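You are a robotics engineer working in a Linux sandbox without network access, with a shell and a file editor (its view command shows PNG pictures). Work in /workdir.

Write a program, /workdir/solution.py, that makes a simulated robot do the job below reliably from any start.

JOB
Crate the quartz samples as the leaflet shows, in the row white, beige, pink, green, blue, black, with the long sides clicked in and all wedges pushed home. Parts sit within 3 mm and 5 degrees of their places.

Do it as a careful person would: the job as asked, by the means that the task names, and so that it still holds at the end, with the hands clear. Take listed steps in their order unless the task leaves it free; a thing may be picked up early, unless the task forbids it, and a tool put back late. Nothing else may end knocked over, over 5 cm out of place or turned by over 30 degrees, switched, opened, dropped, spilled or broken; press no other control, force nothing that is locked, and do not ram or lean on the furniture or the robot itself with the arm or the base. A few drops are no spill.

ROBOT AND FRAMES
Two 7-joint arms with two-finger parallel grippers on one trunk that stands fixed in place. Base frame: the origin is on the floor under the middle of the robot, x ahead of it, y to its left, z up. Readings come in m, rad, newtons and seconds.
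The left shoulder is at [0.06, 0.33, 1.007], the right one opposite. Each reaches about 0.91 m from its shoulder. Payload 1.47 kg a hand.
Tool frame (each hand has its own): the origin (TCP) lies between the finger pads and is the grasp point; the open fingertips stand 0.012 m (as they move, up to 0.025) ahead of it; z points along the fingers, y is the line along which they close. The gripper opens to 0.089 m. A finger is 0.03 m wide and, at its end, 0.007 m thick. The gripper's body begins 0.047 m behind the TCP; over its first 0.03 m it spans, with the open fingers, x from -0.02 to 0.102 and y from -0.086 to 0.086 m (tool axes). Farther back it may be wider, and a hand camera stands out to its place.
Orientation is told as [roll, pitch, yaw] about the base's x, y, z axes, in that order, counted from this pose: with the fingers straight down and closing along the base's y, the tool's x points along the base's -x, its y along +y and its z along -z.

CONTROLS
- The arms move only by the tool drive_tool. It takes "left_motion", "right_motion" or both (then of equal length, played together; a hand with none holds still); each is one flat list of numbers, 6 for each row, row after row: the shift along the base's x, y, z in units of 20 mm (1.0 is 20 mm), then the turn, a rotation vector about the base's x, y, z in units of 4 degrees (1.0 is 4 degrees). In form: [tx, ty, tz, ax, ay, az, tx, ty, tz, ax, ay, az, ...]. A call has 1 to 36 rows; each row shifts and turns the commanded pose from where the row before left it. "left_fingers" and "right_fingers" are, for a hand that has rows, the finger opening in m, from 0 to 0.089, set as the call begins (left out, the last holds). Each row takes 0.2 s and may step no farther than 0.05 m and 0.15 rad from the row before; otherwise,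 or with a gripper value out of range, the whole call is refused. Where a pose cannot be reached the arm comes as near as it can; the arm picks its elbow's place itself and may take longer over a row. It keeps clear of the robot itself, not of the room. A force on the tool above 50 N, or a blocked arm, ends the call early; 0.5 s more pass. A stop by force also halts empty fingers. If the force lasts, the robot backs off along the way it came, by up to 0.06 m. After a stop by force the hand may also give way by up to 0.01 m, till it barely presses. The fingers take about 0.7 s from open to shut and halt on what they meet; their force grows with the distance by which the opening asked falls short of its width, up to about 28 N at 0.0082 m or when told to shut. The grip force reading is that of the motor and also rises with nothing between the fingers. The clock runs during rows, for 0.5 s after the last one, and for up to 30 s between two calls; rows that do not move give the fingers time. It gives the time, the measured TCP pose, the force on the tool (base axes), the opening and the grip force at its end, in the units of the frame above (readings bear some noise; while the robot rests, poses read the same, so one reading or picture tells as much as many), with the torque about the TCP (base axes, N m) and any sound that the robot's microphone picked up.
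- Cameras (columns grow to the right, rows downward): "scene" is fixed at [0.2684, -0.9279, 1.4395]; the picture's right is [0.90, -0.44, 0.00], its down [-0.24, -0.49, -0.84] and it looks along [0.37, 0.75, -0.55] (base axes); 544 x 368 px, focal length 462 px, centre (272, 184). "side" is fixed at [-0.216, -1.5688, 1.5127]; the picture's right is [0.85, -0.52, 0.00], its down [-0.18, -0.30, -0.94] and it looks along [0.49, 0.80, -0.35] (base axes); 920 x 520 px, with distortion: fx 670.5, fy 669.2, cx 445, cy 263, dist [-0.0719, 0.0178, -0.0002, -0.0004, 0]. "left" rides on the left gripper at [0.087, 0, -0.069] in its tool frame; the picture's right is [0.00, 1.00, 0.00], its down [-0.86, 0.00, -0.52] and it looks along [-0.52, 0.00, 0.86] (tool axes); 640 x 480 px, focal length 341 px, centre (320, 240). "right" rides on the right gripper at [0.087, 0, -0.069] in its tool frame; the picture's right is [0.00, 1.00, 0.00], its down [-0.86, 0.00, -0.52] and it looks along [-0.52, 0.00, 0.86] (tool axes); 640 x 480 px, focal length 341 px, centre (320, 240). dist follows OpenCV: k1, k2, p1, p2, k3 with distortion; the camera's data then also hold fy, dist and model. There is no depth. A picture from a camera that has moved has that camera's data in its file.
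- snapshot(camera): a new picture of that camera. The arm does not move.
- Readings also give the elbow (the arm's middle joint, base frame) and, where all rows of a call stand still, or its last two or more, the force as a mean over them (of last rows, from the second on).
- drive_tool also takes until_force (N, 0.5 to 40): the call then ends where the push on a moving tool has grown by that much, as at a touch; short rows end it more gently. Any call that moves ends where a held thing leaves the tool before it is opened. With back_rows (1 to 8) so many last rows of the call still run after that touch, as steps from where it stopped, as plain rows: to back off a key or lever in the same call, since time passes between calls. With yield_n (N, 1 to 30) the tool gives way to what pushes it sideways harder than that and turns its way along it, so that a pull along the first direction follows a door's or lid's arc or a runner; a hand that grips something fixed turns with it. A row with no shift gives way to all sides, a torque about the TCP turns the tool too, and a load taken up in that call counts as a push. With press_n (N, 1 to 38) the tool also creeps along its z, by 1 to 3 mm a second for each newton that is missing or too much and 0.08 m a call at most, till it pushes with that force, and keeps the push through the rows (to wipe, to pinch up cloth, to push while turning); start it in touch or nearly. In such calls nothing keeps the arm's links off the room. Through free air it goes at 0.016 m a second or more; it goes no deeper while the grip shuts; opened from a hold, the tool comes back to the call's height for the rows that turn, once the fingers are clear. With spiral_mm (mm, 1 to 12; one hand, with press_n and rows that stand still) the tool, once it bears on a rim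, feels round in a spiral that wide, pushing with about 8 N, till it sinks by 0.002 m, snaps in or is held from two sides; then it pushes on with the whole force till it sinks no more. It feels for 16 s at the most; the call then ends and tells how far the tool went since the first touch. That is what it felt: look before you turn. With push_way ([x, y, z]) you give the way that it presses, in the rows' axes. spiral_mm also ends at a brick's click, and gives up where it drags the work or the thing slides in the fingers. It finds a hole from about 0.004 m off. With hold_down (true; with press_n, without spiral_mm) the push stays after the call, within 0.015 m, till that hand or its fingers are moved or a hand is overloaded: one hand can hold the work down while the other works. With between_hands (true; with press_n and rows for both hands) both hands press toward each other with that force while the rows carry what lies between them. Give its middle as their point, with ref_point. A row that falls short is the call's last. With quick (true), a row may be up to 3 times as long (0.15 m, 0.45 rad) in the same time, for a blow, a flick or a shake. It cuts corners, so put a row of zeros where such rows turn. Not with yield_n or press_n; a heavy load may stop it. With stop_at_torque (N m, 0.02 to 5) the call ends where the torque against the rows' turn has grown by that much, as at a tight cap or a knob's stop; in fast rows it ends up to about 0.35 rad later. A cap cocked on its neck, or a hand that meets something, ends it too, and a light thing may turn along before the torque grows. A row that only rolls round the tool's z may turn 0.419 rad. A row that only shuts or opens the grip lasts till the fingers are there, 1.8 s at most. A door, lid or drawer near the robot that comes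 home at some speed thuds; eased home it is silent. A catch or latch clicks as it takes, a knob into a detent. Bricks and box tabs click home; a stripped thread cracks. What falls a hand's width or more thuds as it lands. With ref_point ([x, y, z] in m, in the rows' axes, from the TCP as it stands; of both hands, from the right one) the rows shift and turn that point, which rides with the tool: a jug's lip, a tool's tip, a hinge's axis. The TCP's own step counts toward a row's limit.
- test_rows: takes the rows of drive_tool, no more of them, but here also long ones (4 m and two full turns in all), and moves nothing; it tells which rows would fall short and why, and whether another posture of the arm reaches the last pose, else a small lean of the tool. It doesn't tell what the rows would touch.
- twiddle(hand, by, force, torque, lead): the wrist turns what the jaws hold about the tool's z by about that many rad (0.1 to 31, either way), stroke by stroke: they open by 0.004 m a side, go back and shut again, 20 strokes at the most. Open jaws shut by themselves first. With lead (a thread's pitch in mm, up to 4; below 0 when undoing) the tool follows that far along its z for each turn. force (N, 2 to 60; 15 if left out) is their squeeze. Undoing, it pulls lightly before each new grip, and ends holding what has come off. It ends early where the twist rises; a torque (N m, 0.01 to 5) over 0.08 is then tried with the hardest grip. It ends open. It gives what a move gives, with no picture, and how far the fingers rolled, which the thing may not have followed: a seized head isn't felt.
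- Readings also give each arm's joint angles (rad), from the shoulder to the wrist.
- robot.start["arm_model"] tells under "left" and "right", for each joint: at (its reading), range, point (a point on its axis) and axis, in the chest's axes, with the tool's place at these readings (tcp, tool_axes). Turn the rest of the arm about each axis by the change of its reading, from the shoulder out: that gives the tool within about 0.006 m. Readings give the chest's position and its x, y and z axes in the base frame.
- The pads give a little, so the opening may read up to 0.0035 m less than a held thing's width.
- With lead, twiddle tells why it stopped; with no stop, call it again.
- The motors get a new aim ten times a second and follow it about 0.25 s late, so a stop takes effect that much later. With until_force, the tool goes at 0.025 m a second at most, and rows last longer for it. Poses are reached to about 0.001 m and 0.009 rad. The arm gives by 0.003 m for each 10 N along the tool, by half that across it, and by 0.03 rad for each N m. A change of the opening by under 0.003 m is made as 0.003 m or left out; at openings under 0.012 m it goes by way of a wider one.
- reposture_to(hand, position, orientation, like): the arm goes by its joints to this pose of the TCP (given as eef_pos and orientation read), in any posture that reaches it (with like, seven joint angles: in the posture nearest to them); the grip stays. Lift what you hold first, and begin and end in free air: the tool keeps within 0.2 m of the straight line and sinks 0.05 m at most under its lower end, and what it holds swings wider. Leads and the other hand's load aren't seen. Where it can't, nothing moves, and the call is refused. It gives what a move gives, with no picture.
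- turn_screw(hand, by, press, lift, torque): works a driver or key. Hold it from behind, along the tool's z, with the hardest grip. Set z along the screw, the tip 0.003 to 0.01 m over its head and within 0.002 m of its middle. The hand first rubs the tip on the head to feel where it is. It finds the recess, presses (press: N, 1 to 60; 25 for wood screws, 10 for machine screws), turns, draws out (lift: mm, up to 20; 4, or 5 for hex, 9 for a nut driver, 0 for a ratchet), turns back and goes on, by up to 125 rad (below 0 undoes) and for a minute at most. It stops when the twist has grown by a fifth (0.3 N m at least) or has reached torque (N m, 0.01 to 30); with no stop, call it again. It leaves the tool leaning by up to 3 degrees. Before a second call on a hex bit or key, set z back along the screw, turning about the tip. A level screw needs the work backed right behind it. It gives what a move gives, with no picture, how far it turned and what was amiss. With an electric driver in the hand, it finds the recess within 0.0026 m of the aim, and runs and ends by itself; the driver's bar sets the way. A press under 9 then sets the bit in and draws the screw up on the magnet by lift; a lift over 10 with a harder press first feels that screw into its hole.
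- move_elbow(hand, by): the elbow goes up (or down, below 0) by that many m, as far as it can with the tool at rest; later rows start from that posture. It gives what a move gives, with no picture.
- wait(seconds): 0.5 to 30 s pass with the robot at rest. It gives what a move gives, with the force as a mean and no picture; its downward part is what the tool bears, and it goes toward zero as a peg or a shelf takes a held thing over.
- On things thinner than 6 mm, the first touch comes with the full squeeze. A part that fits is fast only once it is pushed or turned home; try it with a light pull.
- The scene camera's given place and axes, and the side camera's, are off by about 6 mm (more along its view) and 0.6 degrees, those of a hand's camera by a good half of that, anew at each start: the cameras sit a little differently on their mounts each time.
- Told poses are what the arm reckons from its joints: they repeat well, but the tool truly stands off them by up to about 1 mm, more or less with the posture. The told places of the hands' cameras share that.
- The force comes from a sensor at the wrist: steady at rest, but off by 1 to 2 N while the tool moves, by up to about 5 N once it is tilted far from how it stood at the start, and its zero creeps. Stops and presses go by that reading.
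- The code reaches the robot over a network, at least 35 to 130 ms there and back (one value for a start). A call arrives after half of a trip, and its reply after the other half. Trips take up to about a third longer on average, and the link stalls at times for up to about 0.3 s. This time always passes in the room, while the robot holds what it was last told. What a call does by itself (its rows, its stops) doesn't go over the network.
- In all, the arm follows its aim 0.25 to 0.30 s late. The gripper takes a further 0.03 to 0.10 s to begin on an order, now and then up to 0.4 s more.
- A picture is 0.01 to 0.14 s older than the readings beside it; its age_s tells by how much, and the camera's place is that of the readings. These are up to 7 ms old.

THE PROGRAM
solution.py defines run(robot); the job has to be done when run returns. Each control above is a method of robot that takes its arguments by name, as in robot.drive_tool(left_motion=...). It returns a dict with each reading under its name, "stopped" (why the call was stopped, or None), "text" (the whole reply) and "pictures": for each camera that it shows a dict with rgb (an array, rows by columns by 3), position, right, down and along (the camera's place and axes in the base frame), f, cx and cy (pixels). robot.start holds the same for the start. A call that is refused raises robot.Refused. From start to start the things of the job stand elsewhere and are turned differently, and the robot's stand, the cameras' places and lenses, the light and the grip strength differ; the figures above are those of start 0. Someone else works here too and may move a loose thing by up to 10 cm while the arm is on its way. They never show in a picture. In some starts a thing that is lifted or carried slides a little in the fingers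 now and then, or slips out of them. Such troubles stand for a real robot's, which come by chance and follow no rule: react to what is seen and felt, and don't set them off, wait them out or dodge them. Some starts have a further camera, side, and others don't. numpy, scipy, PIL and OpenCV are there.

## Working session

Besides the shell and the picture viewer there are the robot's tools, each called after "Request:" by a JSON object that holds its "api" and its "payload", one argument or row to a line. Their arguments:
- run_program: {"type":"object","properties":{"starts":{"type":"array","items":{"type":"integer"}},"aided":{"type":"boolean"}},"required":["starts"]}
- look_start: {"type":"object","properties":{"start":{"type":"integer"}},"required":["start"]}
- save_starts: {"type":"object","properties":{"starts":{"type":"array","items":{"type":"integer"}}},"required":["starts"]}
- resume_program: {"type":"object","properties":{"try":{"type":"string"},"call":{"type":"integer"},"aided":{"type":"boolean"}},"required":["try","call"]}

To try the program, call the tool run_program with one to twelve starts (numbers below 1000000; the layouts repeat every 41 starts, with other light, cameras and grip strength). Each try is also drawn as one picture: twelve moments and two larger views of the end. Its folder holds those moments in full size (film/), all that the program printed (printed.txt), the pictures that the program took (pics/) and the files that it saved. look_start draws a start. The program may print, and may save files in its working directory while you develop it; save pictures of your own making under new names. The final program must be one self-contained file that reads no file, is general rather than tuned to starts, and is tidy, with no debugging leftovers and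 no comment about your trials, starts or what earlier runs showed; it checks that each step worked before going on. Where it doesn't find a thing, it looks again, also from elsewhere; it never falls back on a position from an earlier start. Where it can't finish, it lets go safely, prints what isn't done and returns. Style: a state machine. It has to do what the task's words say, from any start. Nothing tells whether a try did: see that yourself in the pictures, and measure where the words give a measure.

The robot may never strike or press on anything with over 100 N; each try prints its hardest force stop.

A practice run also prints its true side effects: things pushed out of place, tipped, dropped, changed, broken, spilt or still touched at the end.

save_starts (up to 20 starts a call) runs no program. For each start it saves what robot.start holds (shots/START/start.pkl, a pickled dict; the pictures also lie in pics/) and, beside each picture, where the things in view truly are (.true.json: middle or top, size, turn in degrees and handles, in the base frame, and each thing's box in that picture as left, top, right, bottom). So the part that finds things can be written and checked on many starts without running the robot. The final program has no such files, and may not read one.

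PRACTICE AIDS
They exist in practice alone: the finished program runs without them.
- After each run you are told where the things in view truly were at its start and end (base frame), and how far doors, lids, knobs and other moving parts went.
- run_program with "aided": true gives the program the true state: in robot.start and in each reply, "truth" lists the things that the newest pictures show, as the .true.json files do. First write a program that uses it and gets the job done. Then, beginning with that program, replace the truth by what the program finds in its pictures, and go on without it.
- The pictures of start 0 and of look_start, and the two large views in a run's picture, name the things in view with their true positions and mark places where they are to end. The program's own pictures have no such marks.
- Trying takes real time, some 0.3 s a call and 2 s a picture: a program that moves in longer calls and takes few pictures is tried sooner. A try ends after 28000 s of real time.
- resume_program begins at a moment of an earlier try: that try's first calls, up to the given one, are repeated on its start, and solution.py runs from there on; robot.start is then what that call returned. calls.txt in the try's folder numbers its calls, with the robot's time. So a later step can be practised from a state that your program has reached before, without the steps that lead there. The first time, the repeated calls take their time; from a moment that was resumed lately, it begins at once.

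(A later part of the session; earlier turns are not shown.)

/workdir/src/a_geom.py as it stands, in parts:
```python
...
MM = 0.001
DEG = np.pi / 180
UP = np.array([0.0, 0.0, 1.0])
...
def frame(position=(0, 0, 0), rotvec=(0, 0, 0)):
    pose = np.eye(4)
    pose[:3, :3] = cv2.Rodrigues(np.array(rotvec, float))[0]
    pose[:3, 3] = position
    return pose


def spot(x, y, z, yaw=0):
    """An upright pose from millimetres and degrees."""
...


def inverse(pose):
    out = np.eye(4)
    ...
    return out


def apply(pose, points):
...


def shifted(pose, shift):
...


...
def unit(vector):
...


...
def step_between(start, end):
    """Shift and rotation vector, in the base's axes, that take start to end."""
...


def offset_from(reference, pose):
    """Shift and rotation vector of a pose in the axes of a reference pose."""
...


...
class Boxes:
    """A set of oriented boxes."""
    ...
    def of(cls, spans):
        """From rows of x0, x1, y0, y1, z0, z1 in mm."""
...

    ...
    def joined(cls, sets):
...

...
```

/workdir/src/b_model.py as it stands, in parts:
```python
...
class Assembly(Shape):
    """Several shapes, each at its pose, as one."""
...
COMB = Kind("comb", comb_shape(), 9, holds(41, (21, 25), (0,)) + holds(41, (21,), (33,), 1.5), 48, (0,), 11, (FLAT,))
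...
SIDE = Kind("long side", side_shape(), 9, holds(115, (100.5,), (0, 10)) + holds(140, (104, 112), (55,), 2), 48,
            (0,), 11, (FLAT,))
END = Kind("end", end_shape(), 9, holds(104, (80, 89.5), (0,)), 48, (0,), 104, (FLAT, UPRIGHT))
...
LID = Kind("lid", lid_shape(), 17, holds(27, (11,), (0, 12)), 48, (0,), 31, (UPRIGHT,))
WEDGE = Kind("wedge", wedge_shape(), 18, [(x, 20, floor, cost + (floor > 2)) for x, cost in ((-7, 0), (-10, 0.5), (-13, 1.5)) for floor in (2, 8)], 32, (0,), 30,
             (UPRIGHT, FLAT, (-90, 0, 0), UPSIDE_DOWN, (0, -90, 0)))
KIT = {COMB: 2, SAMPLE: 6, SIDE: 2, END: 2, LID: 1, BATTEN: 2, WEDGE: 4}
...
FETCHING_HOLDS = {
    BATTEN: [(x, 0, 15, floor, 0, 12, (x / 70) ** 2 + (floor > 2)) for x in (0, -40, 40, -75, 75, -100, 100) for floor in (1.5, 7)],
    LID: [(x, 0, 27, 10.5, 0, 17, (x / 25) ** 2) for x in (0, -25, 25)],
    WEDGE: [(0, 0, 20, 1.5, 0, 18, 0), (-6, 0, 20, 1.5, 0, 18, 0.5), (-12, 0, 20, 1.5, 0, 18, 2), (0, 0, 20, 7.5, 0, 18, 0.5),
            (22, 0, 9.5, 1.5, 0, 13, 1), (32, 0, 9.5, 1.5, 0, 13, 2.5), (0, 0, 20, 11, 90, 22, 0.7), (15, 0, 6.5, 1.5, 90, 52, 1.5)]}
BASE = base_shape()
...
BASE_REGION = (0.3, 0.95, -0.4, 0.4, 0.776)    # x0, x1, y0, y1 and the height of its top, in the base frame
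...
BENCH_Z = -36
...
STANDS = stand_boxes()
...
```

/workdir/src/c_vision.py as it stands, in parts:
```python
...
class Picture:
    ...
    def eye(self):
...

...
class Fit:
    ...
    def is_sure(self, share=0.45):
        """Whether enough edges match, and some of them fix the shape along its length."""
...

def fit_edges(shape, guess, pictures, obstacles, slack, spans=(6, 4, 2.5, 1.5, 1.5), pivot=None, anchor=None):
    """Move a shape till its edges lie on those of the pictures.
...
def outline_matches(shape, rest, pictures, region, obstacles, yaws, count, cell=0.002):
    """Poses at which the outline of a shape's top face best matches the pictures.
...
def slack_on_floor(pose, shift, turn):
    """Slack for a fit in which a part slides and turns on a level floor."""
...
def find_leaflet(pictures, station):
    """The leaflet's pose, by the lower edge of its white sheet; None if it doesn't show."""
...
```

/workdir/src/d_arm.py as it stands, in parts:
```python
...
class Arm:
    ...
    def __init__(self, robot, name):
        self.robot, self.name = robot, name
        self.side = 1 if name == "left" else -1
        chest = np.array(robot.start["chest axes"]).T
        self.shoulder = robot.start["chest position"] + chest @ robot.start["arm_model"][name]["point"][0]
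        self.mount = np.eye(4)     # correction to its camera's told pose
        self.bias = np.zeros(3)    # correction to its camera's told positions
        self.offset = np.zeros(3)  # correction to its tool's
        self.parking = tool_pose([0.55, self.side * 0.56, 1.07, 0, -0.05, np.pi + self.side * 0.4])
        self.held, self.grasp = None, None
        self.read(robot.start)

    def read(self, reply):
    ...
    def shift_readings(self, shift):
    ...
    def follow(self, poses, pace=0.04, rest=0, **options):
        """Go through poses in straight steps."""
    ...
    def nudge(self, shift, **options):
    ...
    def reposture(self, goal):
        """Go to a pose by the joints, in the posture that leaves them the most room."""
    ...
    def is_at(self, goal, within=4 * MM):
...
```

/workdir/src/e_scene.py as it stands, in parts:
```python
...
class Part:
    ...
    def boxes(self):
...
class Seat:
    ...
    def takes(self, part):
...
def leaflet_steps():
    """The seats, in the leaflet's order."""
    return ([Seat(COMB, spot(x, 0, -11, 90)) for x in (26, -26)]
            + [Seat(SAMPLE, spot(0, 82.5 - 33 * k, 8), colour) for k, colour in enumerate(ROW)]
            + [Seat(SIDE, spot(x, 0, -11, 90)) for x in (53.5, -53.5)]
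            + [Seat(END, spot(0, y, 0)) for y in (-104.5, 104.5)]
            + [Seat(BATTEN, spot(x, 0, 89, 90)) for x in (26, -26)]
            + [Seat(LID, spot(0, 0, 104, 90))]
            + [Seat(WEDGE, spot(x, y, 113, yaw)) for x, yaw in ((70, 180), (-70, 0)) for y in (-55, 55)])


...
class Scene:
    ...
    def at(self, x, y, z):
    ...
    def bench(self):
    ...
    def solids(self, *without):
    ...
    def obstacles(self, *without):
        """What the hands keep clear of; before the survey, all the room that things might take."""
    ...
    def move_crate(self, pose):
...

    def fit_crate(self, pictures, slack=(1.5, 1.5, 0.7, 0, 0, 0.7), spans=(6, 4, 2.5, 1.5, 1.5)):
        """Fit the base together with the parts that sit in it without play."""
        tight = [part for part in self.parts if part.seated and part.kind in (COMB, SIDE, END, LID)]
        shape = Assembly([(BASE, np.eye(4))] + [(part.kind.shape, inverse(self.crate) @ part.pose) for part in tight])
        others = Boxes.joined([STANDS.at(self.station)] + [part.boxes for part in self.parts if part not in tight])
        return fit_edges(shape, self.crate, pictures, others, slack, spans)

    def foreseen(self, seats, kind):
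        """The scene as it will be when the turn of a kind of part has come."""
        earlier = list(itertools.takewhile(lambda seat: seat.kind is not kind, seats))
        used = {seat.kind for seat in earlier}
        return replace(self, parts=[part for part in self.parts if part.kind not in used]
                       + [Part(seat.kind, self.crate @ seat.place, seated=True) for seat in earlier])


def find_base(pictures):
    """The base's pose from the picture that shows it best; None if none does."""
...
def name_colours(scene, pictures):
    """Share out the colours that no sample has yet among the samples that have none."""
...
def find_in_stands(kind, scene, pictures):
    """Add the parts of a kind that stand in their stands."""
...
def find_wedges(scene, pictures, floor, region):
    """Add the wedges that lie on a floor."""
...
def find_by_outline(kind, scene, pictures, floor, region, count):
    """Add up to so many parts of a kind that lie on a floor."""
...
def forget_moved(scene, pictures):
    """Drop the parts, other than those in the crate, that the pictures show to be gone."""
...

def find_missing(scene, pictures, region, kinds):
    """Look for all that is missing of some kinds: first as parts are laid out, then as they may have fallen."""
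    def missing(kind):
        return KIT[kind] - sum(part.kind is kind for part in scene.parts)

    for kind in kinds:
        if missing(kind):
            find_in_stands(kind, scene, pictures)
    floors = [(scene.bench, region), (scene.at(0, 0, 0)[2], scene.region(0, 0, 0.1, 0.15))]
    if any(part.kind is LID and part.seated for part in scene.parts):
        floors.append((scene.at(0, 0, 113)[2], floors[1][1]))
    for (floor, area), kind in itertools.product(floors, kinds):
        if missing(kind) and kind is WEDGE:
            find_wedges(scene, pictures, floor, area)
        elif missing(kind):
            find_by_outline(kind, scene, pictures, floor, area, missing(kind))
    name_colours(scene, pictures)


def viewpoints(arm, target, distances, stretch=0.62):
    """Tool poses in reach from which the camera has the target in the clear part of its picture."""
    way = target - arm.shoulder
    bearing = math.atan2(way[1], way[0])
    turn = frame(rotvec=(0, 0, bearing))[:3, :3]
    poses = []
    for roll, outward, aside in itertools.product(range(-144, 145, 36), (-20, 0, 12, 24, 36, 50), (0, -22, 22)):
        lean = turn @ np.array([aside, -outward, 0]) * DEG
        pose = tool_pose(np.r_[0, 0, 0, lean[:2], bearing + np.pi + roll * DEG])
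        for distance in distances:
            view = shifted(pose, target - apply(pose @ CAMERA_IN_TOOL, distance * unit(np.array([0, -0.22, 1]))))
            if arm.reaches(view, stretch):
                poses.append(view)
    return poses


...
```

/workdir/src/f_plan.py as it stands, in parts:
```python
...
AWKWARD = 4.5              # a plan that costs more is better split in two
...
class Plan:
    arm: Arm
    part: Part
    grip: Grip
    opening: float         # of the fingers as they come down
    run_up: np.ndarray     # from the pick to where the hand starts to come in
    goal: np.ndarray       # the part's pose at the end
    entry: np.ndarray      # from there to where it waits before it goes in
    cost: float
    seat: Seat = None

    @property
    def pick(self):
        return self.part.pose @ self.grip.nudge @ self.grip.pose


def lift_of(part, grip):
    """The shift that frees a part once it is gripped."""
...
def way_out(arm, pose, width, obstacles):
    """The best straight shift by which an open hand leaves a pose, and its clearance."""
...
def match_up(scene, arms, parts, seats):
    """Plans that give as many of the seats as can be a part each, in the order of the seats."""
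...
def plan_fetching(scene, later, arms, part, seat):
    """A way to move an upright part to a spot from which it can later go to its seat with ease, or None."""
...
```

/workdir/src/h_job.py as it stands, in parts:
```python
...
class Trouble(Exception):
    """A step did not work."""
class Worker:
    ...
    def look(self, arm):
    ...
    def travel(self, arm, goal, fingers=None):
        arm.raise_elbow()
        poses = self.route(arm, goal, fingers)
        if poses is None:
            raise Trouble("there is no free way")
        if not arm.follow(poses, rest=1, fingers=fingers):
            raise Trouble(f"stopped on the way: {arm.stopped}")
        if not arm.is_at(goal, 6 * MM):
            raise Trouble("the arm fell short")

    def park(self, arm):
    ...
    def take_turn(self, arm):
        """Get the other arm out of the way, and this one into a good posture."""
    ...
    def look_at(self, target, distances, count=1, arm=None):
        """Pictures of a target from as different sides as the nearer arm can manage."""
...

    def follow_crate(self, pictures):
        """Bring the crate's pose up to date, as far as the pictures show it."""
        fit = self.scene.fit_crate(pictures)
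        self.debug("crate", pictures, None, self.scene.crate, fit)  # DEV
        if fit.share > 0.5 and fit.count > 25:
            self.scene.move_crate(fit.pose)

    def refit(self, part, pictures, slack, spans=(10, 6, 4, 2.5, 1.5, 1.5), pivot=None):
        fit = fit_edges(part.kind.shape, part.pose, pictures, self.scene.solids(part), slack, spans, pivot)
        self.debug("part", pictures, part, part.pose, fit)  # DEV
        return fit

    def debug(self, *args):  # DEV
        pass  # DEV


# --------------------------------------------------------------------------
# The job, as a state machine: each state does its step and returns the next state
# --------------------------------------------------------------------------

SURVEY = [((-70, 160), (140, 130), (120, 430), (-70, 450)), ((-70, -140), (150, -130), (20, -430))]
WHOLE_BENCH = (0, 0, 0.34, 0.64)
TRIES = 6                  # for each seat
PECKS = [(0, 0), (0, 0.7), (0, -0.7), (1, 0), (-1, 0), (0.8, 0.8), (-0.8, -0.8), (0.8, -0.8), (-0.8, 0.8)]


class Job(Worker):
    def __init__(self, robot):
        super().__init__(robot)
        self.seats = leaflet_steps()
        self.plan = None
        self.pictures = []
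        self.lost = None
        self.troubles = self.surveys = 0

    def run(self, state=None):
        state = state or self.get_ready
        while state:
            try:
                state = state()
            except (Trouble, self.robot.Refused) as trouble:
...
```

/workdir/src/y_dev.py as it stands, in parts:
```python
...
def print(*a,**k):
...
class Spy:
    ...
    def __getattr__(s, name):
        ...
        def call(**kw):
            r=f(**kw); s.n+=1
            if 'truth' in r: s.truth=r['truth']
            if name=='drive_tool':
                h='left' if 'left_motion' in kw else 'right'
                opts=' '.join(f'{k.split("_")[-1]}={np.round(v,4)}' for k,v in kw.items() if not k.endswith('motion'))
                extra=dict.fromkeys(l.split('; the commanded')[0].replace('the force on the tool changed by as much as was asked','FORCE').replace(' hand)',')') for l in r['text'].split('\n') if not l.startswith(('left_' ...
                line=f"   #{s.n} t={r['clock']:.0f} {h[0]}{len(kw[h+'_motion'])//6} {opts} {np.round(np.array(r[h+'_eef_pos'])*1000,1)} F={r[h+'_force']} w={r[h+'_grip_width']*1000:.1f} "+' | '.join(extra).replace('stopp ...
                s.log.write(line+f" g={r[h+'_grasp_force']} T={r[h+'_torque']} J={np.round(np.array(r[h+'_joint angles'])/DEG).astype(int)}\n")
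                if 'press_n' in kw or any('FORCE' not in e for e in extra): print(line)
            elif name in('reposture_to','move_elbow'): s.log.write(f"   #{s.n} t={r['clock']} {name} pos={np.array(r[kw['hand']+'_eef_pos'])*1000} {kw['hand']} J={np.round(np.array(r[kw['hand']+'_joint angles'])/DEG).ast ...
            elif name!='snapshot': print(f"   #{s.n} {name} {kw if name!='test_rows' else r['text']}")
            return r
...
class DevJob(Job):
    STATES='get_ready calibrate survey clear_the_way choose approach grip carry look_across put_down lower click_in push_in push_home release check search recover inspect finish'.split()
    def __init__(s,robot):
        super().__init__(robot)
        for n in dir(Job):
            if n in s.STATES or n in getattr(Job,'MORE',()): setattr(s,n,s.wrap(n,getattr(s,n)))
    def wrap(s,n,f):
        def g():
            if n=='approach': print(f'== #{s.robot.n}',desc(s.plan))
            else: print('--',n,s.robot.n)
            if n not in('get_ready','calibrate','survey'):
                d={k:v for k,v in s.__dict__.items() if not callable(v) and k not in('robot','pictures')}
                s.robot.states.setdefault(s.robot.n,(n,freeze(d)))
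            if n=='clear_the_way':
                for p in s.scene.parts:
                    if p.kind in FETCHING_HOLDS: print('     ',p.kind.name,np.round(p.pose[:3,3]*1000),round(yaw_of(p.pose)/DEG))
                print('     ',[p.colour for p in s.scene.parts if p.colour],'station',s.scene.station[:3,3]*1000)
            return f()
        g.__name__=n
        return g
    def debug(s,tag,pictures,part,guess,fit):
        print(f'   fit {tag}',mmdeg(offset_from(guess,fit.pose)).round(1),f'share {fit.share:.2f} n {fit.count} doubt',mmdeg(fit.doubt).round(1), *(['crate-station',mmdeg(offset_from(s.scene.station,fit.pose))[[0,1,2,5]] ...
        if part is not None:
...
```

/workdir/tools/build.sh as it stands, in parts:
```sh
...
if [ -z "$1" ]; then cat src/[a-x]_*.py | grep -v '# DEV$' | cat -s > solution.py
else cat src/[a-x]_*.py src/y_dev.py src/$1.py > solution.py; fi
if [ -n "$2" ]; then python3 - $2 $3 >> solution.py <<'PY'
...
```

```bash
cd /workdir; python3 - <<'EOF'
def sub(f,a,b):
    s=open(f).read(); assert s.count(a)==1,(f,a,s.count(a)); open(f,'w').write(s.replace(a,b))
sub('src/e_scene.py','((70, 180), (-70, 0))','((69.5, 180), (-69.5, 0))')
s=open('src/e_scene.py').read()
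a=s.index('    def fit_crate('); b=s.index('    def foreseen(')
s=s[:a]+'''    def fit_crate(self, pictures):
        """Fit the base together with the parts that sit in it without play; seek it if it has slid away."""
        tight = [part for part in self.parts if part.seated and part.kind in (COMB, SIDE, END, LID)]
        shape = Assembly([(BASE, np.eye(4))] + [(part.kind.shape, inverse(self.crate) @ part.pose) for part in tight])

        def fit_from(guess, slack, spans):
            others = [part.boxes.at(guess @ inverse(self.crate)) if part.seated else part.boxes
                      for part in self.parts if part not in tight]
            return fit_edges(shape, guess, pictures, Boxes.joined([STANDS.at(self.station)] + others), slack, spans)

        fits = [fit_from(self.crate, (1.5, 1.5, 0.7, 0, 0, 0.7), (6, 4, 2.5, 1.5, 1.5))]
        if fits[0].share < 0.45 and fits[0].count > 60:
            top, rest = (LID.shape, spot(0, 0, 104, 90)) if self.has_lid() else (BASE, np.eye(4))
            matches = outline_matches(top, rest, pictures, (*self.region(0, 0, 0.25, 0.3), self.crate[2, 3]),
                                      Boxes.of([]), np.arange(-20, 21, 2) * DEG, 3)
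            for guess in [self.crate] + [match @ inverse(rest) for match in matches]:
                fits.append(fit_from(guess, (6, 6, 0.7, 0, 0, 3), (14, 9, 5, 3, 2, 1.5)))
        return max(fits, key=lambda fit: fit.share * (fit.count > 60) + 0.05 * (fit is fits[0]))

    def has_lid(self):
        return any(part.kind is LID and part.seated for part in self.parts)

    def missing(self, kind):
        return KIT[kind] - sum(part.kind is kind for part in self.parts)

'''+s[b:]
a=s.index('def find_missing('); b=s.index('def viewpoints(')
s=s[:a]+'''def find_missing(scene, pictures, region):
    """Look for all that is missing: first as parts are laid out, then as they may have fallen."""
    for kind in filter(scene.missing, KIT):
        find_in_stands(kind, scene, pictures)
    floors = [(scene.bench, region), (scene.at(0, 0, 113 * scene.has_lid())[2], scene.region(0, 0, 0.1, 0.15))]
    for floor, area in floors:
        for kind in filter(scene.missing, KIT):
            if kind is WEDGE:
                find_wedges(scene, pictures, floor, area)
            else:
                find_by_outline(kind, scene, pictures, floor, area, scene.missing(kind))
    name_colours(scene, pictures)


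'''+s[b:]
open('src/e_scene.py','w').write(s)

s=open('src/h_job.py').read()
a=s.index('    def follow_crate(')
s=s[:a]+'''    def follow_crate(self, pictures):
        """Bring the crate's pose up to date; tell whether the pictures leave it without doubt."""
        fit = self.scene.fit_crate(pictures)
        self.debug("crate", pictures, None, self.scene.crate, fit)  # DEV
        if fit.count > 60 and fit.share > 0.42:
            self.scene.move_crate(fit.pose)
        return fit.count <= 60 or fit.share > 0.42

    def refit(self, part, pictures, slack, spans=(10, 6, 4, 2.5, 1.5, 1.5), pivot=None):
        fit = fit_edges(part.kind.shape, part.pose, pictures, self.scene.solids(part), slack, spans, pivot)
        self.debug("part", pictures, part, part.pose, fit)  # DEV
        return fit

    def debug(self, *args):  # DEV
        pass  # DEV


# --------------------------------------------------------------------------
# The job, as a state machine: each state does its step and returns the next state
# --------------------------------------------------------------------------

SURVEY = [((-70, 160), (140, 130), (120, 430), (-70, 450)), ((-70, -140), (150, -130), (20, -430))]
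WHOLE_BENCH = (0, 0, 0.34, 0.64)
TRIES = 6                  # for each seat
PECKS = [(0, 0), (0, 0.7), (0, -0.7), (1, 0), (-1, 0), (0.8, 0.8), (-0.8, -0.8), (0.8, -0.8), (-0.8, 0.8)]


class Job(Worker):
    def __init__(self, robot):
        super().__init__(robot)
        self.seats = leaflet_steps()
        self.plan = None
        self.pictures = []
        self.last_seen = None      # where to begin a search
        self.surveys = 0

    def waiting(self):
        return [seat for seat in self.seats if not seat.part]

    def run(self, state=None):
        state = state or self.get_ready
        while state:
            try:
                state = state()
            except (Trouble, self.robot.Refused) as trouble:
                print(f"Trouble in {state.__name__}: {trouble}")
                seat = (self.waiting() or self.seats[-1:])[0]
                seat.tries += 1
                state = self.recover if seat.tries < TRIES else self.give_up if seat.tries == TRIES else None
        undone = ", ".join(map(str, self.waiting()))
        print(f"Not done: {undone}." if undone else "The samples are crated.")

    # ---- getting to know the bench

    def get_ready(self):
        """Find the base in the first pictures, or else from above the bench."""
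        station = find_base([self.picture(arm, self.robot.start["pictures"][arm.name]) for arm in self.arms])
        for arm in self.arms:
            arm.reposture(arm.parking)
        near, _, right, left, top = BASE_REGION
        for y in (0, left / 2, right / 2):
            if station is None:
                self.scene = Scene(frame((near + 0.25, y, top)), np.eye(4), [])
                station = find_base(self.look_at(self.scene.at(50, 0, 0), (0.36, 0.42), 2))
        self.scene = None if station is None else Scene(station, station, [])
        if not self.scene:
            raise Trouble("the base doesn't show")
        return self.calibrate

    def calibrate(self):
        """Find how each camera sits on its mount, and make both arms agree on where the base is."""
        scene, stations, self.pictures = self.scene, [], []
        for arm, spots in zip(self.arms, SURVEY):
            pictures = self.look_at(scene.at(0, 0, 0), (0.23, 0.29), 5, arm)
            stations.append(calibrate(arm, pictures, scene.station, Boxes.of([])))
            if stations[-1] is None:
                raise Trouble("the base doesn't show well enough")
            scene.station = scene.crate = stations[0]
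            shift = stations[0][:3, 3] - stations[-1][:3, 3] - arm.bias
            arm.bias = arm.bias + shift
            arm.shift_readings(shift)
            for x, y in spots:
                pictures += self.look_at(scene.at(x, y, BENCH_Z), (0.36, 0.42), 1, arm)
            self.pictures += pictures
        return self.survey

    def survey(self):
        scene, pictures = self.scene, self.pictures
        scene.leaflet = find_leaflet(pictures, scene.station)
        find_missing(scene, pictures, scene.region(*WHOLE_BENCH))
        scene.surveyed, self.pictures = True, []
        return self.search if any(map(scene.missing, KIT)) else self.clear_the_way

    def clear_the_way(self):
        """Bring nearer now what would be out of reach, or hemmed in, once the crate stands."""
        for kind in FETCHING_HOLDS:
            later = self.scene.foreseen(self.seats, kind)
            seats = [seat for seat in self.seats if seat.kind is kind]
            parts = [part for part in self.scene.parts if part.kind is kind]
            plans = [plan for plan in match_up(later, self.arms, parts, seats) if plan.cost < AWKWARD]
            parts = [part for part in parts if all(plan.part is not part for plan in plans)]
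            for part, seat in zip(parts, [seat for seat in seats if all(plan.seat is not seat for plan in plans)]):
                self.plan = None if part.fetched else plan_fetching(self.scene, later, self.arms, part, seat)
                if self.plan:
                    return self.approach
        return self.choose

    # ---- one part after the other

    def go_on(self):
        return self.choose if self.seats[0].part else self.clear_the_way

    def choose(self):
        """Plan the leaflet's next step."""
        waiting = self.waiting()
        if not waiting:
            return self.inspect
        seats = [seat for seat in waiting if (seat.kind, seat.colour) == (waiting[0].kind, waiting[0].colour)]
        parts = [part for part in self.scene.parts if not part.seated and seats[0].takes(part)]
        if not parts:
            return self.search
        plans = match_up(self.scene, self.arms, parts, seats)
        if plans:
            self.plan = plans[0]
            return self.approach
        for part in parts:
            self.plan = plan_fetching(self.scene, self.scene, self.arms, part, seats[0])
            if self.plan:
                return self.approach
        raise Trouble(f"no way to bring the {seats[0]} to its place")

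    def approach(self):
        """Bring the hand close to the part, and see exactly where it is."""
        plan = self.plan
        arm, part = plan.arm, plan.part
        self.take_turn(arm)
        self.travel(arm, shifted(plan.pick, plan.run_up), plan.opening)
        slack = (4, 2, 0.7, 0.5, 0, 2) if part.sunk else slack_on_floor(part.pose, 4, 4)
        fit = self.refit(part, [self.look(arm)], slack)
        if not fit.is_sure(0.4 if part.sunk or part.kind is LID else 0.65) and (fit.share < 0.4 or not part.sought):
            self.lose(part)
            raise Trouble(f"the {part.kind.name} isn't seen where it was")
        part.pose, part.sought = fit.pose, False
        return self.grip

    def grip(self):
        plan = self.plan
        arm, part, pick = plan.arm, plan.part, plan.pick
        start = shifted(pick, plan.run_up)
        self.last_seen = part.middle
        arm.follow([start, shifted(pick, 0.03 * unit(plan.run_up))], pace=0.015)
        if not arm.follow([pick], pace=0.005, until_force=4):
            arm.follow([start], pace=0.01)
            raise Trouble(f"the fingers met something on their way to the {part.kind.name}")
        arm.rest(3, fingers=0)
        if not -4 * MM < arm.width - plan.grip.width < max(2 * MM, plan.grip.span - plan.grip.width):
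            arm.rest(3, fingers=plan.opening)
            arm.follow([start], pace=0.01)
            raise Trouble(f"the fingers didn't shut on the {part.kind.name}")
        miss = offset_from(pick, arm.pose)
        arm.held, arm.grasp = part, plan.grip.pose @ frame(miss[:3] * (1, 0, 1), miss[3:] * (0, 1, 0))
        lift = lift_of(part, plan.grip)
        plan.origin, part.sunk, self.last_seen = arm.pose, 0, None
        if not arm.nudge(lift, pace=0.008):
            raise Trouble(f"stopped while lifting: {arm.stopped}")
        return self.carry

    def carry(self):
        """Bring the part before its place, and see how it sits in the hand and where the crate is."""
        plan = self.plan
        arm, part = plan.arm, plan.part
        self.travel(arm, shifted(plan.goal, plan.entry) @ arm.grasp)
        self.check_hold(arm)
        if not plan.seat:
            return self.put_down
        pictures = [self.look(arm)]
        part.pose = arm.pose @ inverse(arm.grasp)
        self.refit(part, pictures, (4, 0.7, 4, 0.5, 4, 0.5), pivot=arm.grasp[:3, 3])  # DEV
        fit = self.refit(part, pictures, (0.4, 0.3, 0.2, 0.1, 0.1, 0.2), (3, 2, 1.5, 1.5), pivot=arm.grasp[:3, 3])
        if fit.share > 0.4:
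            part.pose, arm.grasp = fit.pose, inverse(fit.pose) @ arm.pose
        before = self.scene.crate
        self.follow_crate(pictures)
        plan.goal = self.scene.crate @ inverse(before) @ plan.goal
        if np.linalg.norm(step_between(part.pose, shifted(plan.goal, plan.entry))[0]) > 8 * MM:
            return self.carry
        return self.push_in if part.kind is WEDGE else self.lower

    def put_down(self):
        plan = self.plan
        plan.arm.nudge(-plan.entry - 2 * MM * UP, pace=0.004, until_force=3)
        plan.part.fetched = True
        self.let_go(plan.arm, plan.grip.span + 0.01)
        plan.part.pose = self.refit(plan.part, [self.look(plan.arm)], slack_on_floor(plan.part.pose, 8, 15)).pose
        return self.go_on()

    def hold_at(self, along, across, height):
        """The tool's pose with the held part so many mm off its seat."""
        return self.plan.goal @ spot(along, across, height) @ self.plan.arm.grasp

    def off_seat(self):
        """By how many mm the held part is off its seat: along, across and above it."""
        arm = self.plan.arm
        self.check_hold(arm)
        print("   at", np.round(offset_from(self.plan.goal, arm.pose @ inverse(arm.grasp)) / np.repeat([MM, DEG], 3), 1))  # DEV
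        return offset_from(self.plan.goal, arm.pose @ inverse(arm.grasp))[:3] / MM

    def lower(self):
        """Lower the part into its seat; where it bears on a rim, lift it and try a little aside."""
        plan = self.plan
        arm, kind, rim = plan.arm, plan.part.kind, plan.part.kind.sunk_in
        arm.follow([self.hold_at(0, 0, rim + 9)], pace=0.004)
        for aside in PECKS:
            arm.follow([self.hold_at(*aside, rim + 6), self.hold_at(*aside, rim + 3)], pace=0.004)
            arm.follow([self.hold_at(*aside, rim + 2), self.hold_at(*aside, -3)], pace=0.004, until_force=6)
            height = self.off_seat()[2]
            if height <= (3.5 if kind is SIDE else 2):
                return self.click_in if kind is SIDE else self.release
            print("peck", round(height, 1))  # DEV
            rim = min(rim, height)
        raise Trouble(f"the {plan.seat} doesn't go in")

    def click_in(self):
        arm = self.plan.arm
        for force in (16, 24, 31, 38, 38):
            arm.rest(6, press_n=force, yield_n=2, push_way=[0, 0, -1])
            self.off_seat()  # DEV
            if "snap" in arm.text:
                arm.rest(4, press_n=2, yield_n=2, push_way=[0, 0, -1])
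                return self.release
        raise Trouble(f"the {self.plan.seat} doesn't click in")

    def push_in(self):
        """Slide a wedge through its lug till its head meets the lug; more would only shove the crate."""
        arm = self.plan.arm
        arm.follow([self.hold_at(-WEDGE.sunk_in - 3, 0, 2.5)], pace=0.005)
        for along, height, pace in ((-18, 0.8, 0.003), (-4, 0.2, 0.003), (1.5, 0, 0.001)):
            if not arm.follow([self.hold_at(along, 0, height)], pace=pace, until_force=6):
                break
        if self.off_seat()[0] < -1.5:
            raise Trouble(f"the {self.plan.seat} doesn't go home")
        return self.release

    def let_go(self, arm, opening):
        """Open the fingers and back away from the part."""
        part = arm.held
        part.pose, arm.held = arm.pose @ inverse(arm.grasp), None
        arm.rest(3, fingers=opening)
        way = way_out(arm, arm.pose, opening, self.scene.obstacles(part))[0]
        arm.nudge(0.03 * UP if way is None else way, pace=0.012, rest=1)

    def release(self):
        plan = self.plan
        self.let_go(plan.arm, plan.grip.width + 0.006)
        plan.part.pose, plan.part.seated, plan.seat.part = plan.goal, True, plan.part
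        return self.check

    def sits_well(self, part, pictures):
        fit = self.refit(part, pictures, (3, 1, 1, 1, 1, 2), (8, 5, 3, 2, 1.5, 1.5))
        middle = frame(part.kind.shape.middle)
        miss = offset_from(part.pose @ middle, fit.pose @ middle)
        return fit.is_sure(0.4) and np.linalg.norm(miss[:3]) < 2.3 * MM and np.linalg.norm(miss[3:]) < 4 * DEG

    def check(self):
        """See that the part sits in its place, from above as well if the first picture leaves a doubt."""
        arm, seat = self.plan.arm, self.plan.seat
        pictures = [self.look(arm)]
        if not (self.follow_crate(pictures) and self.sits_well(seat.part, pictures)):
            print("second look")  # DEV
            pictures = self.look_at(seat.part.middle, (0.22, 0.28), 2, arm)
            self.follow_crate(pictures)
            if seat.kind is not SIDE and not self.sits_well(seat.part, pictures):
                self.unseat(seat, pictures)
        self.surveys = 0
        return self.choose

    def inspect(self):
        """Look over the wedges once more, and take the hands away."""
        pictures = self.look_at(self.scene.at(0, 0, 113), (0.22, 0.28), 3)
        self.follow_crate(pictures)
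        for seat in self.seats:
            if seat.kind is WEDGE and not self.sits_well(seat.part, pictures):
                self.unseat(seat, pictures)
        for arm in self.arms:
            self.park(arm)

    # ---- when things go wrong

    def check_hold(self, arm):
        if arm.width < self.plan.grip.width - 4 * MM:
            raise Trouble(f"the {arm.held.kind.name} has left the fingers")

    def lose(self, part):
        self.scene.parts.remove(part)
        self.last_seen = part.middle

    def unseat(self, seat, pictures):
        """Find where a part that is off its place sits, so that it can be taken up again."""
        part, seat.part = seat.part, None
        guesses = [replace(part, pose=part.pose @ spot(along, 0, 0)) for along in range(-36, 37, 6)]
        fit = max((fit_edges(part.kind.shape, guess.pose, pictures, self.scene.solids(part), (3, 2, 3, 2, 2, 4))
                   for guess in guesses), key=lambda fit: fit.share)
        part.pose, part.seated, part.sunk = fit.pose, False, part.kind.sunk_in
        if not fit.is_sure():
            self.lose(part)
        raise Trouble(f"the {seat} isn't in its place")

    def search(self):
        """Look for what has gone astray: round where it was last seen, else all over the bench."""
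        scene, last_seen, self.last_seen = self.scene, self.last_seen, None
        if last_seen is not None:
            x, y, _ = apply(inverse(scene.station), last_seen) / MM
            pictures, region = self.look_at(scene.at(x, y, BENCH_Z), (0.3, 0.36), 3), scene.region(x, y, 0.2, 0.2)
        else:
            self.surveys += 1
            if self.surveys > 3:
                return self.give_up
            pictures = [picture for arm, spots in zip(self.arms, SURVEY) for x, y in spots
                        for picture in self.look_at(scene.at(x, y, BENCH_Z), (0.36, 0.42), self.surveys, arm)]
            region = scene.region(*WHOLE_BENCH)
        self.follow_crate(pictures)
        forget_moved(scene, pictures)
        known = list(scene.parts)
        find_missing(scene, pictures, region)
        for part in scene.parts:
            part.sought = part.sought or part not in known
        return self.go_on()

    def recover(self):
        """Get the hands free, and take up the step again from what they still hold."""
        if not (self.scene and self.scene.surveyed):
            return self.calibrate if self.scene else self.get_ready
        for arm in self.arms:
            if arm.held and arm.width < self.plan.grip.width - 4 * MM:
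                arm.held.pose = arm.pose @ inverse(arm.grasp)
                self.lose(arm.held)
                arm.held = None
                arm.nudge(0.04 * UP, pace=0.012)
            if arm.held:
                self.withdraw()
            if arm.fell_short:
                self.straighten(arm)
            if arm.held:
                return self.carry
        return self.go_on() if self.last_seen is None else self.search

    def withdraw(self):
        """Draw the held part out of its seat, if it is there."""
        plan = self.plan
        pose = plan.arm.pose @ inverse(plan.arm.grasp)
        if np.linalg.norm((pose - plan.goal)[:3, 3]) < np.linalg.norm(plan.entry):
            plan.arm.nudge(plan.entry - (pose - plan.goal)[:3, 3] @ unit(plan.entry) * unit(plan.entry), pace=0.008)

    def give_up(self):
        """Put back what a hand still holds, and take the hands away."""
        for arm in self.arms:
            if arm.held:
                self.withdraw()
                self.travel(arm, shifted(self.plan.origin, 0.03 * UP))
                arm.nudge(-0.033 * UP, pace=0.004, until_force=4)
                self.let_go(arm, self.plan.opening)
        for arm in self.arms if self.scene else ():
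            self.park(arm)


def run(robot):
    Job(robot).run()
'''
s=s.replace('''        if not arm.is_at(goal, 6 * MM):
            raise Trouble("the arm fell short")
''','''        arm.fell_short = not arm.is_at(goal, 6 * MM)
        if arm.fell_short:
            raise Trouble("the arm fell short")

    def straighten(self, arm):
        """Rise clear of things and take up the easy posture again."""
        arm.fell_short = False
        arm.nudge(np.r_[0.04 * unit(arm.shoulder - arm.pose[:3, 3])[:2], max(1.1 - arm.pose[2, 3], 0)], pace=0.015)
        arm.reposture(shifted(arm.parking, 0.08 * UP))
''')
open('src/h_job.py','w').write(s)
sub('src/d_arm.py','''        self.held, self.grasp = None, None
''','''        self.held, self.grasp = None, None
        self.fell_short = False
''')
sub('src/f_plan.py','''    seat: Seat = None
''','''    seat: Seat = None
    origin: np.ndarray = None      # of the tool, where it took the part
''')
sub('src/y_dev.py',"recover inspect finish'","recover inspect give_up'")
sub('src/y_dev.py',"if 'press_n' in kw or any(","if any(")
EOF
tools/build.sh z_run
```

```text
1981 solution.py
```

Request:
{"api": "run_program", "payload": {
  "starts": [12,25]
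}}

```text
start 12: the program ran to its end; ended at 381 s after 227 calls; force stops 0; side effects: none; picture: runs/019_start12/film.png
truly, at the start (base frame, m): notched comb middle [0.45, -0.03, 0.766], turned -90.0 degrees; short crate end middle [0.512, 0.28, 0.798], turned 0.0 degrees; padded batten middle [0.651, 0.236, 0.747], turned 0.0 degrees; notched comb middle [0.494, -0.03, 0.766], turned -90.0 degrees; short crate end middle [0.688, 0.28, 0.798], turned 0.0 degrees; padded batten middle [0.844, 0.078, 0.747], turned -66.0 degrees; white quartz sample middle [0.625, -0.245, 0.786], turned -90.0 degrees; beige quartz sample middle [0.475, -0.245, 0.786], turned -90.0 degrees; pink quartz sample middle [0.725, -0.245, 0.786], turned -90.0 degrees; green quartz sample middle [0.525, -0.245, 0.786], turned -90.0 degrees; blue quartz sample middle [0.675, -0.245, 0.786], turned -90.0 degrees; black quartz sample middle [0.575, -0.245, 0.786], turned -90.0 degrees; slotted crate lid middle [0.643, -0.427, 0.753], turned -166.0 degrees; red crate wedge middle [0.443, 0.171, 0.75], turned -2.0 degrees; red crate wedge middle [0.672, 0.406, 0.75], turned -85.0 degrees; red crate wedge middle [0.649, 0.148, 0.75], turned 83.0 degrees
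truly, at the end (base frame, m): notched comb middle [0.451, -0.029, 0.767], turned -90.0 degrees; short crate end middle [0.512, 0.28, 0.798], turned 0.0 degrees; padded batten middle [0.651, 0.236, 0.747], turned 0.0 degrees; notched comb middle [0.647, -0.023, 0.786], turned -88.0 degrees; short crate end middle [0.688, 0.28, 0.798], turned 0.0 degrees; padded batten middle [0.605, 0.19, 0.747], turned 0.0 degrees; white quartz sample middle [0.625, -0.245, 0.786], turned -90.0 degrees; beige quartz sample middle [0.475, -0.245, 0.786], turned -90.0 degrees; pink quartz sample middle [0.725, -0.245, 0.786], turned -90.0 degrees; green quartz sample middle [0.525, -0.245, 0.786], turned -90.0 degrees; blue quartz sample middle [0.675, -0.245, 0.786], turned -90.0 degrees; black quartz sample middle [0.575, -0.245, 0.786], turned -90.0 degrees; slotted crate lid middle [0.643, -0.427, 0.753], turned -166.0 degrees; red crate wedge middle [0.443, 0.171, 0.75], turned -2.0 degrees; red crate wedge middle [0.672, 0.406, 0.75], turned -85.0 degrees; red crate wedge middle [0.649, 0.148, 0.75], turned 83.0 degrees
== #39 fetch batten: left tilt-40 lean0 tw15 x47 z29 open44 cost4.0
Trouble in grip: the fingers met something on their way to the batten
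== #53 fetch batten: left tilt-40 lean0 tw15 x47 z29 open44 cost4.0
== #65 far comb: right tilt0 lean0 tw0 x0 z45 open33 cost0.1
peck 8.6
== #83 near comb: left tilt0 lean0 tw0 x-0 z45 open33 cost0.0
peck 5.2
peck 5.1
peck 5.2
peck 5.4
peck 5.3
peck 5.2
peck 4.9
peck 5.1
peck 5.0
Trouble in lower: the near comb doesn't go in
peck 5.0
peck 5.0
peck 4.9
peck 4.6
peck 5.0
peck 4.7
peck 4.8
peck 4.7
peck 4.6
Trouble in lower: the near comb doesn't go in
peck 4.6
peck 4.8
peck 4.9
peck 4.8
peck 5.1
peck 4.8
peck 4.7
peck 4.6
peck 4.5
Trouble in lower: the near comb doesn't go in
peck 4.4
peck 4.4
peck 4.6
peck 4.2
peck 4.1
peck 4.3
peck 4.4
peck 4.1
peck 4.2
Trouble in lower: the near comb doesn't go in
peck 4.0
peck 4.0
peck 4.0
peck 4.0
peck 4.1
peck 3.8
peck 3.9
peck 3.7
peck 3.8
Trouble in lower: the near comb doesn't go in
peck 3.9
peck 3.8
peck 3.7
peck 3.8
peck 3.9
peck 3.7
peck 3.7
peck 3.9
peck 3.8
Trouble in lower: the near comb doesn't go in
Not done: near comb, white sample, beige sample, pink sample, green sample, blue sample, black sample, far long side, near long side, right end, left end, far batten, near batten, lid, far right wedge, far left wedge, near right wedge, near left wedge.
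real 352.8319659233093

start 25: the program ran to its end; ended at 763 s after 387 calls; force stops 0; side effects: none; picture: runs/019_start25/film.png
truly, at the start (base frame, m): notched comb middle [0.4, 0.07, 0.766], turned -90.0 degrees; short crate end middle [0.462, 0.38, 0.798], turned 0.0 degrees; padded batten middle [0.715, 0.531, 0.747], turned -4.0 degrees; notched comb middle [0.444, 0.07, 0.766], turned -90.0 degrees; short crate end middle [0.638, 0.38, 0.798], turned 0.0 degrees; padded batten middle [0.79, 0.09, 0.747], turned 54.0 degrees; white quartz sample middle [0.575, -0.145, 0.786], turned -90.0 degrees; beige quartz sample middle [0.425, -0.145, 0.786], turned -90.0 degrees; pink quartz sample middle [0.675, -0.145, 0.786], turned -90.0 degrees; green quartz sample middle [0.475, -0.145, 0.786], turned -90.0 degrees; blue quartz sample middle [0.625, -0.145, 0.786], turned -90.0 degrees; black quartz sample middle [0.525, -0.145, 0.786], turned -90.0 degrees; slotted crate lid middle [0.567, -0.373, 0.753], turned 109.0 degrees; red crate wedge middle [0.54, 0.549, 0.75], turned 146.0 degrees; red crate wedge middle [0.378, 0.286, 0.75], turned 174.0 degrees; red crate wedge middle [0.524, 0.301, 0.75], turned 24.0 degrees
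truly, at the end (base frame, m): notched comb middle [0.549, 0.07, 0.785], turned -90.0 degrees; short crate end middle [0.575, 0.175, 0.828], turned 0.0 degrees; padded batten middle [0.549, 0.07, 0.872], turned -90.0 degrees; notched comb middle [0.601, 0.07, 0.785], turned -90.0 degrees; short crate end middle [0.575, -0.035, 0.828], turned 0.0 degrees; padded batten middle [0.602, 0.07, 0.872], turned -90.0 degrees; white quartz sample middle [0.576, 0.153, 0.824], turned 0.0 degrees; beige quartz sample middle [0.576, 0.12, 0.824], turned 0.0 degrees; pink quartz sample middle [0.575, 0.087, 0.824], turned -180.0 degrees; green quartz sample middle [0.575, 0.054, 0.824], turned 0.0 degrees; blue quartz sample middle [0.575, 0.021, 0.824], turned 0.0 degrees; black quartz sample middle [0.576, -0.012, 0.824], turned 0.0 degrees; slotted crate lid middle [0.575, 0.071, 0.894], turned -90.0 degrees; red crate wedge middle [0.629, 0.126, 0.899], turned 90.0 degrees; red crate wedge middle [0.629, 0.016, 0.899], turned 90.0 degrees; red crate wedge middle [0.521, 0.125, 0.899], turned -91.0 degrees
== #39 fetch batten: left tilt31 lean-10 tw-15 x-4 z33 open47 cost3.2
Trouble in grip: the fingers met something on their way to the batten
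== #53 fetch batten: left tilt31 lean-10 tw-15 x-4 z33 open47 cost3.4
== #64 far comb: left tilt0 lean0 tw0 x-0 z45 open33 cost0.0
== #79 near comb: left tilt0 lean0 tw0 x-0 z45 open33 cost0.0
== #94 white sample: left tilt-16 lean0 tw0 x3 z79 open36 cost0.4
== #109 beige sample: left tilt0 lean0 tw0 x-0 z76 open36 cost0.0
== #123 pink sample: right tilt8 lean0 tw0 x-1 z78 open36 cost0.1
== #139 green sample: left tilt0 lean0 tw0 x-0 z76 open36 cost0.0
== #155 blue sample: right tilt0 lean0 tw0 x-0 z76 open36 cost0.0
== #171 black sample: right tilt0 lean0 tw0 x-0 z76 open36 cost0.0
== #185 far long side: left tilt8 lean0 tw0 x8 z126 open33 cost0.6
peck 11.0
peck 8.8
   #204 t=395 l6 n=24 n=2 way=[ 0  0 -1] [628.4  61.5 891.2] F=[-1.3, 1.0, 21.2] w=8.8 heard: snap
== #208 near long side: left tilt-8 lean0 tw0 x-8 z126 open33 cost0.6
   #222 t=429 l6 n=24 n=2 way=[ 0  0 -1] [521.4  78.  891.4] F=[-1.8, 0.2, 22.1] w=8.8 heard: snap
== #226 right end: left tilt8 lean0 tw0 x-2 z115 open33 cost0.8
peck 48.8
peck 49.7
== #244 left end: left tilt0 lean0 tw0 x0 z114 open33 cost0.7
peck 100.0
== #261 far batten: left tilt-8 lean0 tw0 x-18 z28 open36 cost1.2
Trouble in approach: the batten isn't seen where it was
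== #270 far batten: left tilt8 lean0 tw0 x18 z28 open36 cost1.1
second look
== #289 near batten: left tilt-16 lean0 tw0 x-16 z30 open36 cost1.3
== #303 lid: right tilt-8 lean0 tw0 x2 z37 open41 cost0.1
== #319 far right wedge: left tilt-32 lean0 tw0 x-1 z36 open42 cost2.9
== #335 far left wedge: left tilt-8 lean0 tw0 x-5 z28 open42 cost1.0
== #350 near right wedge: left tilt8 lean0 tw0 x-9 z28 open42 cost0.7
== #365 near left wedge: left tilt8 lean0 tw0 x-9 z28 open42 cost0.7
The samples are crated.
real 691.5850605964661
```

```bash
cd /workdir; sed -n '/== #39/,/== #53/p' runs/019_start12/log.txt | cut -c1-170 | sed 's/ g=.*//' | grep -v '^      '; sed -n '/== #65/,$p' runs/019_start12/log.txt | cut -c1-170 | sed 's/ g=.*//' | head -56
```

```text
== #39 fetch batten: left tilt-40 lean0 tw15 x47 z29 open44 cost4.0
   #40 t=94 r8  [ 550.6 -560.2 1068.8] F=[0.1, -0.2, 0.0] w=88.8 
   #41 t=94.7 move_elbow pos=[ 551.1  560.2 1070. ] left J=[ 14  14 -47  88  12  80 -10] None
   #42 t=101 l28 fingers=0.0445 [798.3 149.9 814.6] F=[-0.1, -0.3, -0.2] w=44.9 
   fit part [ 0.1 -0.2 -0.2 -0.1  0.   0. ] share 0.92 n 56 doubt [0.4 0.1 0.7 0.5 0.5 0.1]
-- grip 43
   #44 t=102 l4  [810.7 135.9 791.2] F=[-0.2, -0.2, -0.3] w=44.9 
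   #45 t=105 l7 force=4 [821.7 121.7 768.6] F=[0.2, 0.1, 0.0] w=44.9 row 7 : FORCE
   #46 t=106 l6  [799.8 150.8 815. ] F=[0.3, -0.3, -0.3] w=44.9 
Trouble in grip: the fingers met something on their way to the batten
-- recover 46
-- search 46
   #47 t=112 l22 fingers=0.089 [713.9 102.4 977.9] F=[0.3, 0.0, 0.0] w=88.8 
   #49 t=117 l23 fingers=0.089 [769.2 102.1 940.7] F=[-0.1, 0.0, 0.0] w=88.8 
   #51 t=118.3 move_elbow pos=[769.1 102.1 941.2] left J=[ 27  41 -14  72  13  44  -7] None
   #52 t=122 l18 fingers=0.089 [740.8 140.8 984. ] F=[0.1, -0.2, 0.1] w=88.8 
   fit crate [ 0.4 -0.4  0.3  0.  -0.   0.1] share 0.86 n 188 doubt [0.1 0.2 0.2 0.  0.  0.1] crate-station [ 0.4 -0.4  0.3  0.1]
-- clear_the_way 53
== #53 fetch batten: left tilt-40 lean0 tw15 x47 z29 open44 cost4.0
== #65 far comb: right tilt0 lean0 tw0 x0 z45 open33 cost0.1
   #66 t=158 l22  [ 551.4  560.3 1070.1] F=[-0.1, -0.2, 0.1] w=30.4 
   #67 t=161.9 reposture_to pos=[ 551.3  560.8 1069.9] left J=[-21  10  -6  88   2  79  -4] None
   #68 t=166 r19 fingers=0.033 [493.4 -29.3 851. ] F=[0.2, -0.2, -0.1] w=32.8 
   fit part [ 0.2 -0.2  0.3  0.2  0.  -0.2] share 0.76 n 267 doubt [0.1 0.1 0.2 0.3 0.  0.1]
-- grip 69
   #70 t=168 r3  [493.8 -30.1 821.5] F=[0.1, 0.0, 0.0] w=32.8 
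   #71 t=170 r7 force=4 [494.  -30.1 790.6] F=[0.2, 0.0, 0.0] w=32.8 
   #72 t=171 r3 fingers=0.0 [494.2 -30.2 791.8] F=[0.2, 0.2, 1.3] w=8.8 
   #73 t=173 r4  [494.3 -29.8 819.1] F=[0.2, 0.1, -0.6] w=9.2 
-- carry 73
   #74 t=176 r12  [650.7 -31.5 834.8] F=[-0.1, -0.1, -0.5] w=9.2 
   fit part [-0.3 -0.1 -0.1 -0.   0.1 -0.1] share 0.64 n 129 doubt [0.1 0.1 0.1 0.3 0.1 0.1]
   fit part [-0.2 -0.1 -0.  -0.   0.  -0.1] share 0.63 n 129 doubt [0.1 0.1 0.1 0.1 0.1 0.1]
   fit crate [ 0.1  0.4  0.2  0.   0.  -0.2] share 0.97 n 115 doubt [0.1 0.1 0.1 0.  0.  0.1] crate-station [ 0.5 -0.   0.5 -0.2]
-- lower 75
   #76 t=177 r2  [651.6 -30.4 830.9] F=[0.2, -0.2, -0.5] w=9.2 
   #77 t=178 r2  [650.6 -30.2 825.4] F=[0.1, -0.2, -0.4] w=9.2 
   #78 t=180 r6 force=6 [651.5 -29.8 819.6] F=[-0.1, -0.4, -0.4] w=9.2 row 5 : FORCE
   at [ 0.2 -0.4  8.6 -0.   0.  -0. ]
peck 8.6
   #79 t=181 r3  [650.3 -29.9 822.8] F=[0.1, 0.0, -0.6] w=9.2 
   #80 t=182 r5 force=6 [650.9 -30.  810.7] F=[0.9, 0.0, 3.6] w=9.2 
   at [-0.1  0.1 -0.3 -0.2  0.1  0.4]
-- release 80
   #81 t=184 r3 fingers=0.015 [650.  -30.  807.7] F=[0.1, -0.2, 0.0] w=14.8 
   #82 t=186 r6  [650.8 -29.9 868. ] F=[0.2, -0.1, -0.6] w=14.8 
-- check 82
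   fit crate [-0.3  0.  -0.3 -0.  -0.   0.3] share 0.71 n 376 doubt [0.1 0.1 0.1 0.  0.  0.1] crate-station [ 0.2 -0.   0.2  0.1]
   fit part [-0.   0.1 -0.   0.2  0.   0.4] share 0.67 n 243 doubt [0.1 0.1 0.2 0.5 0.2 0.1]
-- choose 83
== #83 near comb: left tilt0 lean0 tw0 x-0 z45 open33 cost0.0
   #84 t=190 r19  [ 551.6 -559.2 1069.6] F=[0.2, -0.1, -0.2] w=14.8 
   #85 t=195 l21 fingers=0.033 [448.9 -30.6 852.3] F=[-0.1, 0.0, -0.3] w=33.1 
   fit part [ 0.7 -0.1 -0.2  0.  -0.  -0.1] share 0.70 n 265 doubt [0.1 0.1 0.2 0.2 0.  0.1]
-- grip 86
   #87 t=196 l4  [449.4 -29.7 821.3] F=[0.2, 0.0, 0.1] w=33.1 
   #88 t=198 l6 force=4 [450.7 -29.6 790.9] F=[0.2, 0.1, -0.1] w=33.1 
   #89 t=200 l3 fingers=0.0 [450.7 -29.7 792. ] F=[0.1, -0.7, 1.2] w=9.2 
   #90 t=202 l4  [450.5 -29.5 818.7] F=[0.1, 0.2, -0.4] w=9.2 
-- carry 90
   #91 t=205 l12  [598.8 -30.8 835. ] F=[0.1, 0.2, -0.6] w=9.2 
   fit part [ 1.6  0.1 -2.4 -0.1 -2.5 -0. ] share 0.48 n 146 doubt [0.1 0.1 0.2 0.2 0.2 0.1]
   fit part [ 0.2  0.1 -0.   0.  -0.  -0. ] share 0.25 n 135 doubt [0.1 0.1 0.2 0.1 0.1 0.1]
   fit crate [ 0.   0.8  0.1 -0.  -0.   0.1] share 0.61 n 341 doubt [0.1 0.1 0.1 0.  0.  0.1] crate-station [0.2 0.8 0.3 0.2]
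-- lower 92
   #93 t=206 l1  [598.7 -29.7 831.3] F=[0.0, -0.1, -0.4] w=9.2 
   #94 t=207 l2  [599.4 -29.5 825.9] F=[-0.1, -0.2, 0.1] w=9.2 
   #95 t=209 l6 force=6 [599.1 -29.4 816.6] F=[0.1, 0.0, 0.4] w=9.2 row 6 : FORCE
   at [ 0.  -0.2  5.2 -0.1  0.1  0. ]
peck 5.2
   #96 t=210 l3  [598.4 -29.6 820.7] F=[2.4, 0.2, 0.4] w=8.8 
   #97 t=211 l4 force=6 [598.5 -29.2 816.5] F=[1.5, -0.1, 0.3] w=8.8 row 4 : FORCE
   at [ 0.1  0.5  5.1  0.   0.2 -0.1]
peck 5.1
   #98 t=213 l3  [598.6 -29.6 819.4] F=[0.2, 0.0, -0.4] w=8.8 
```

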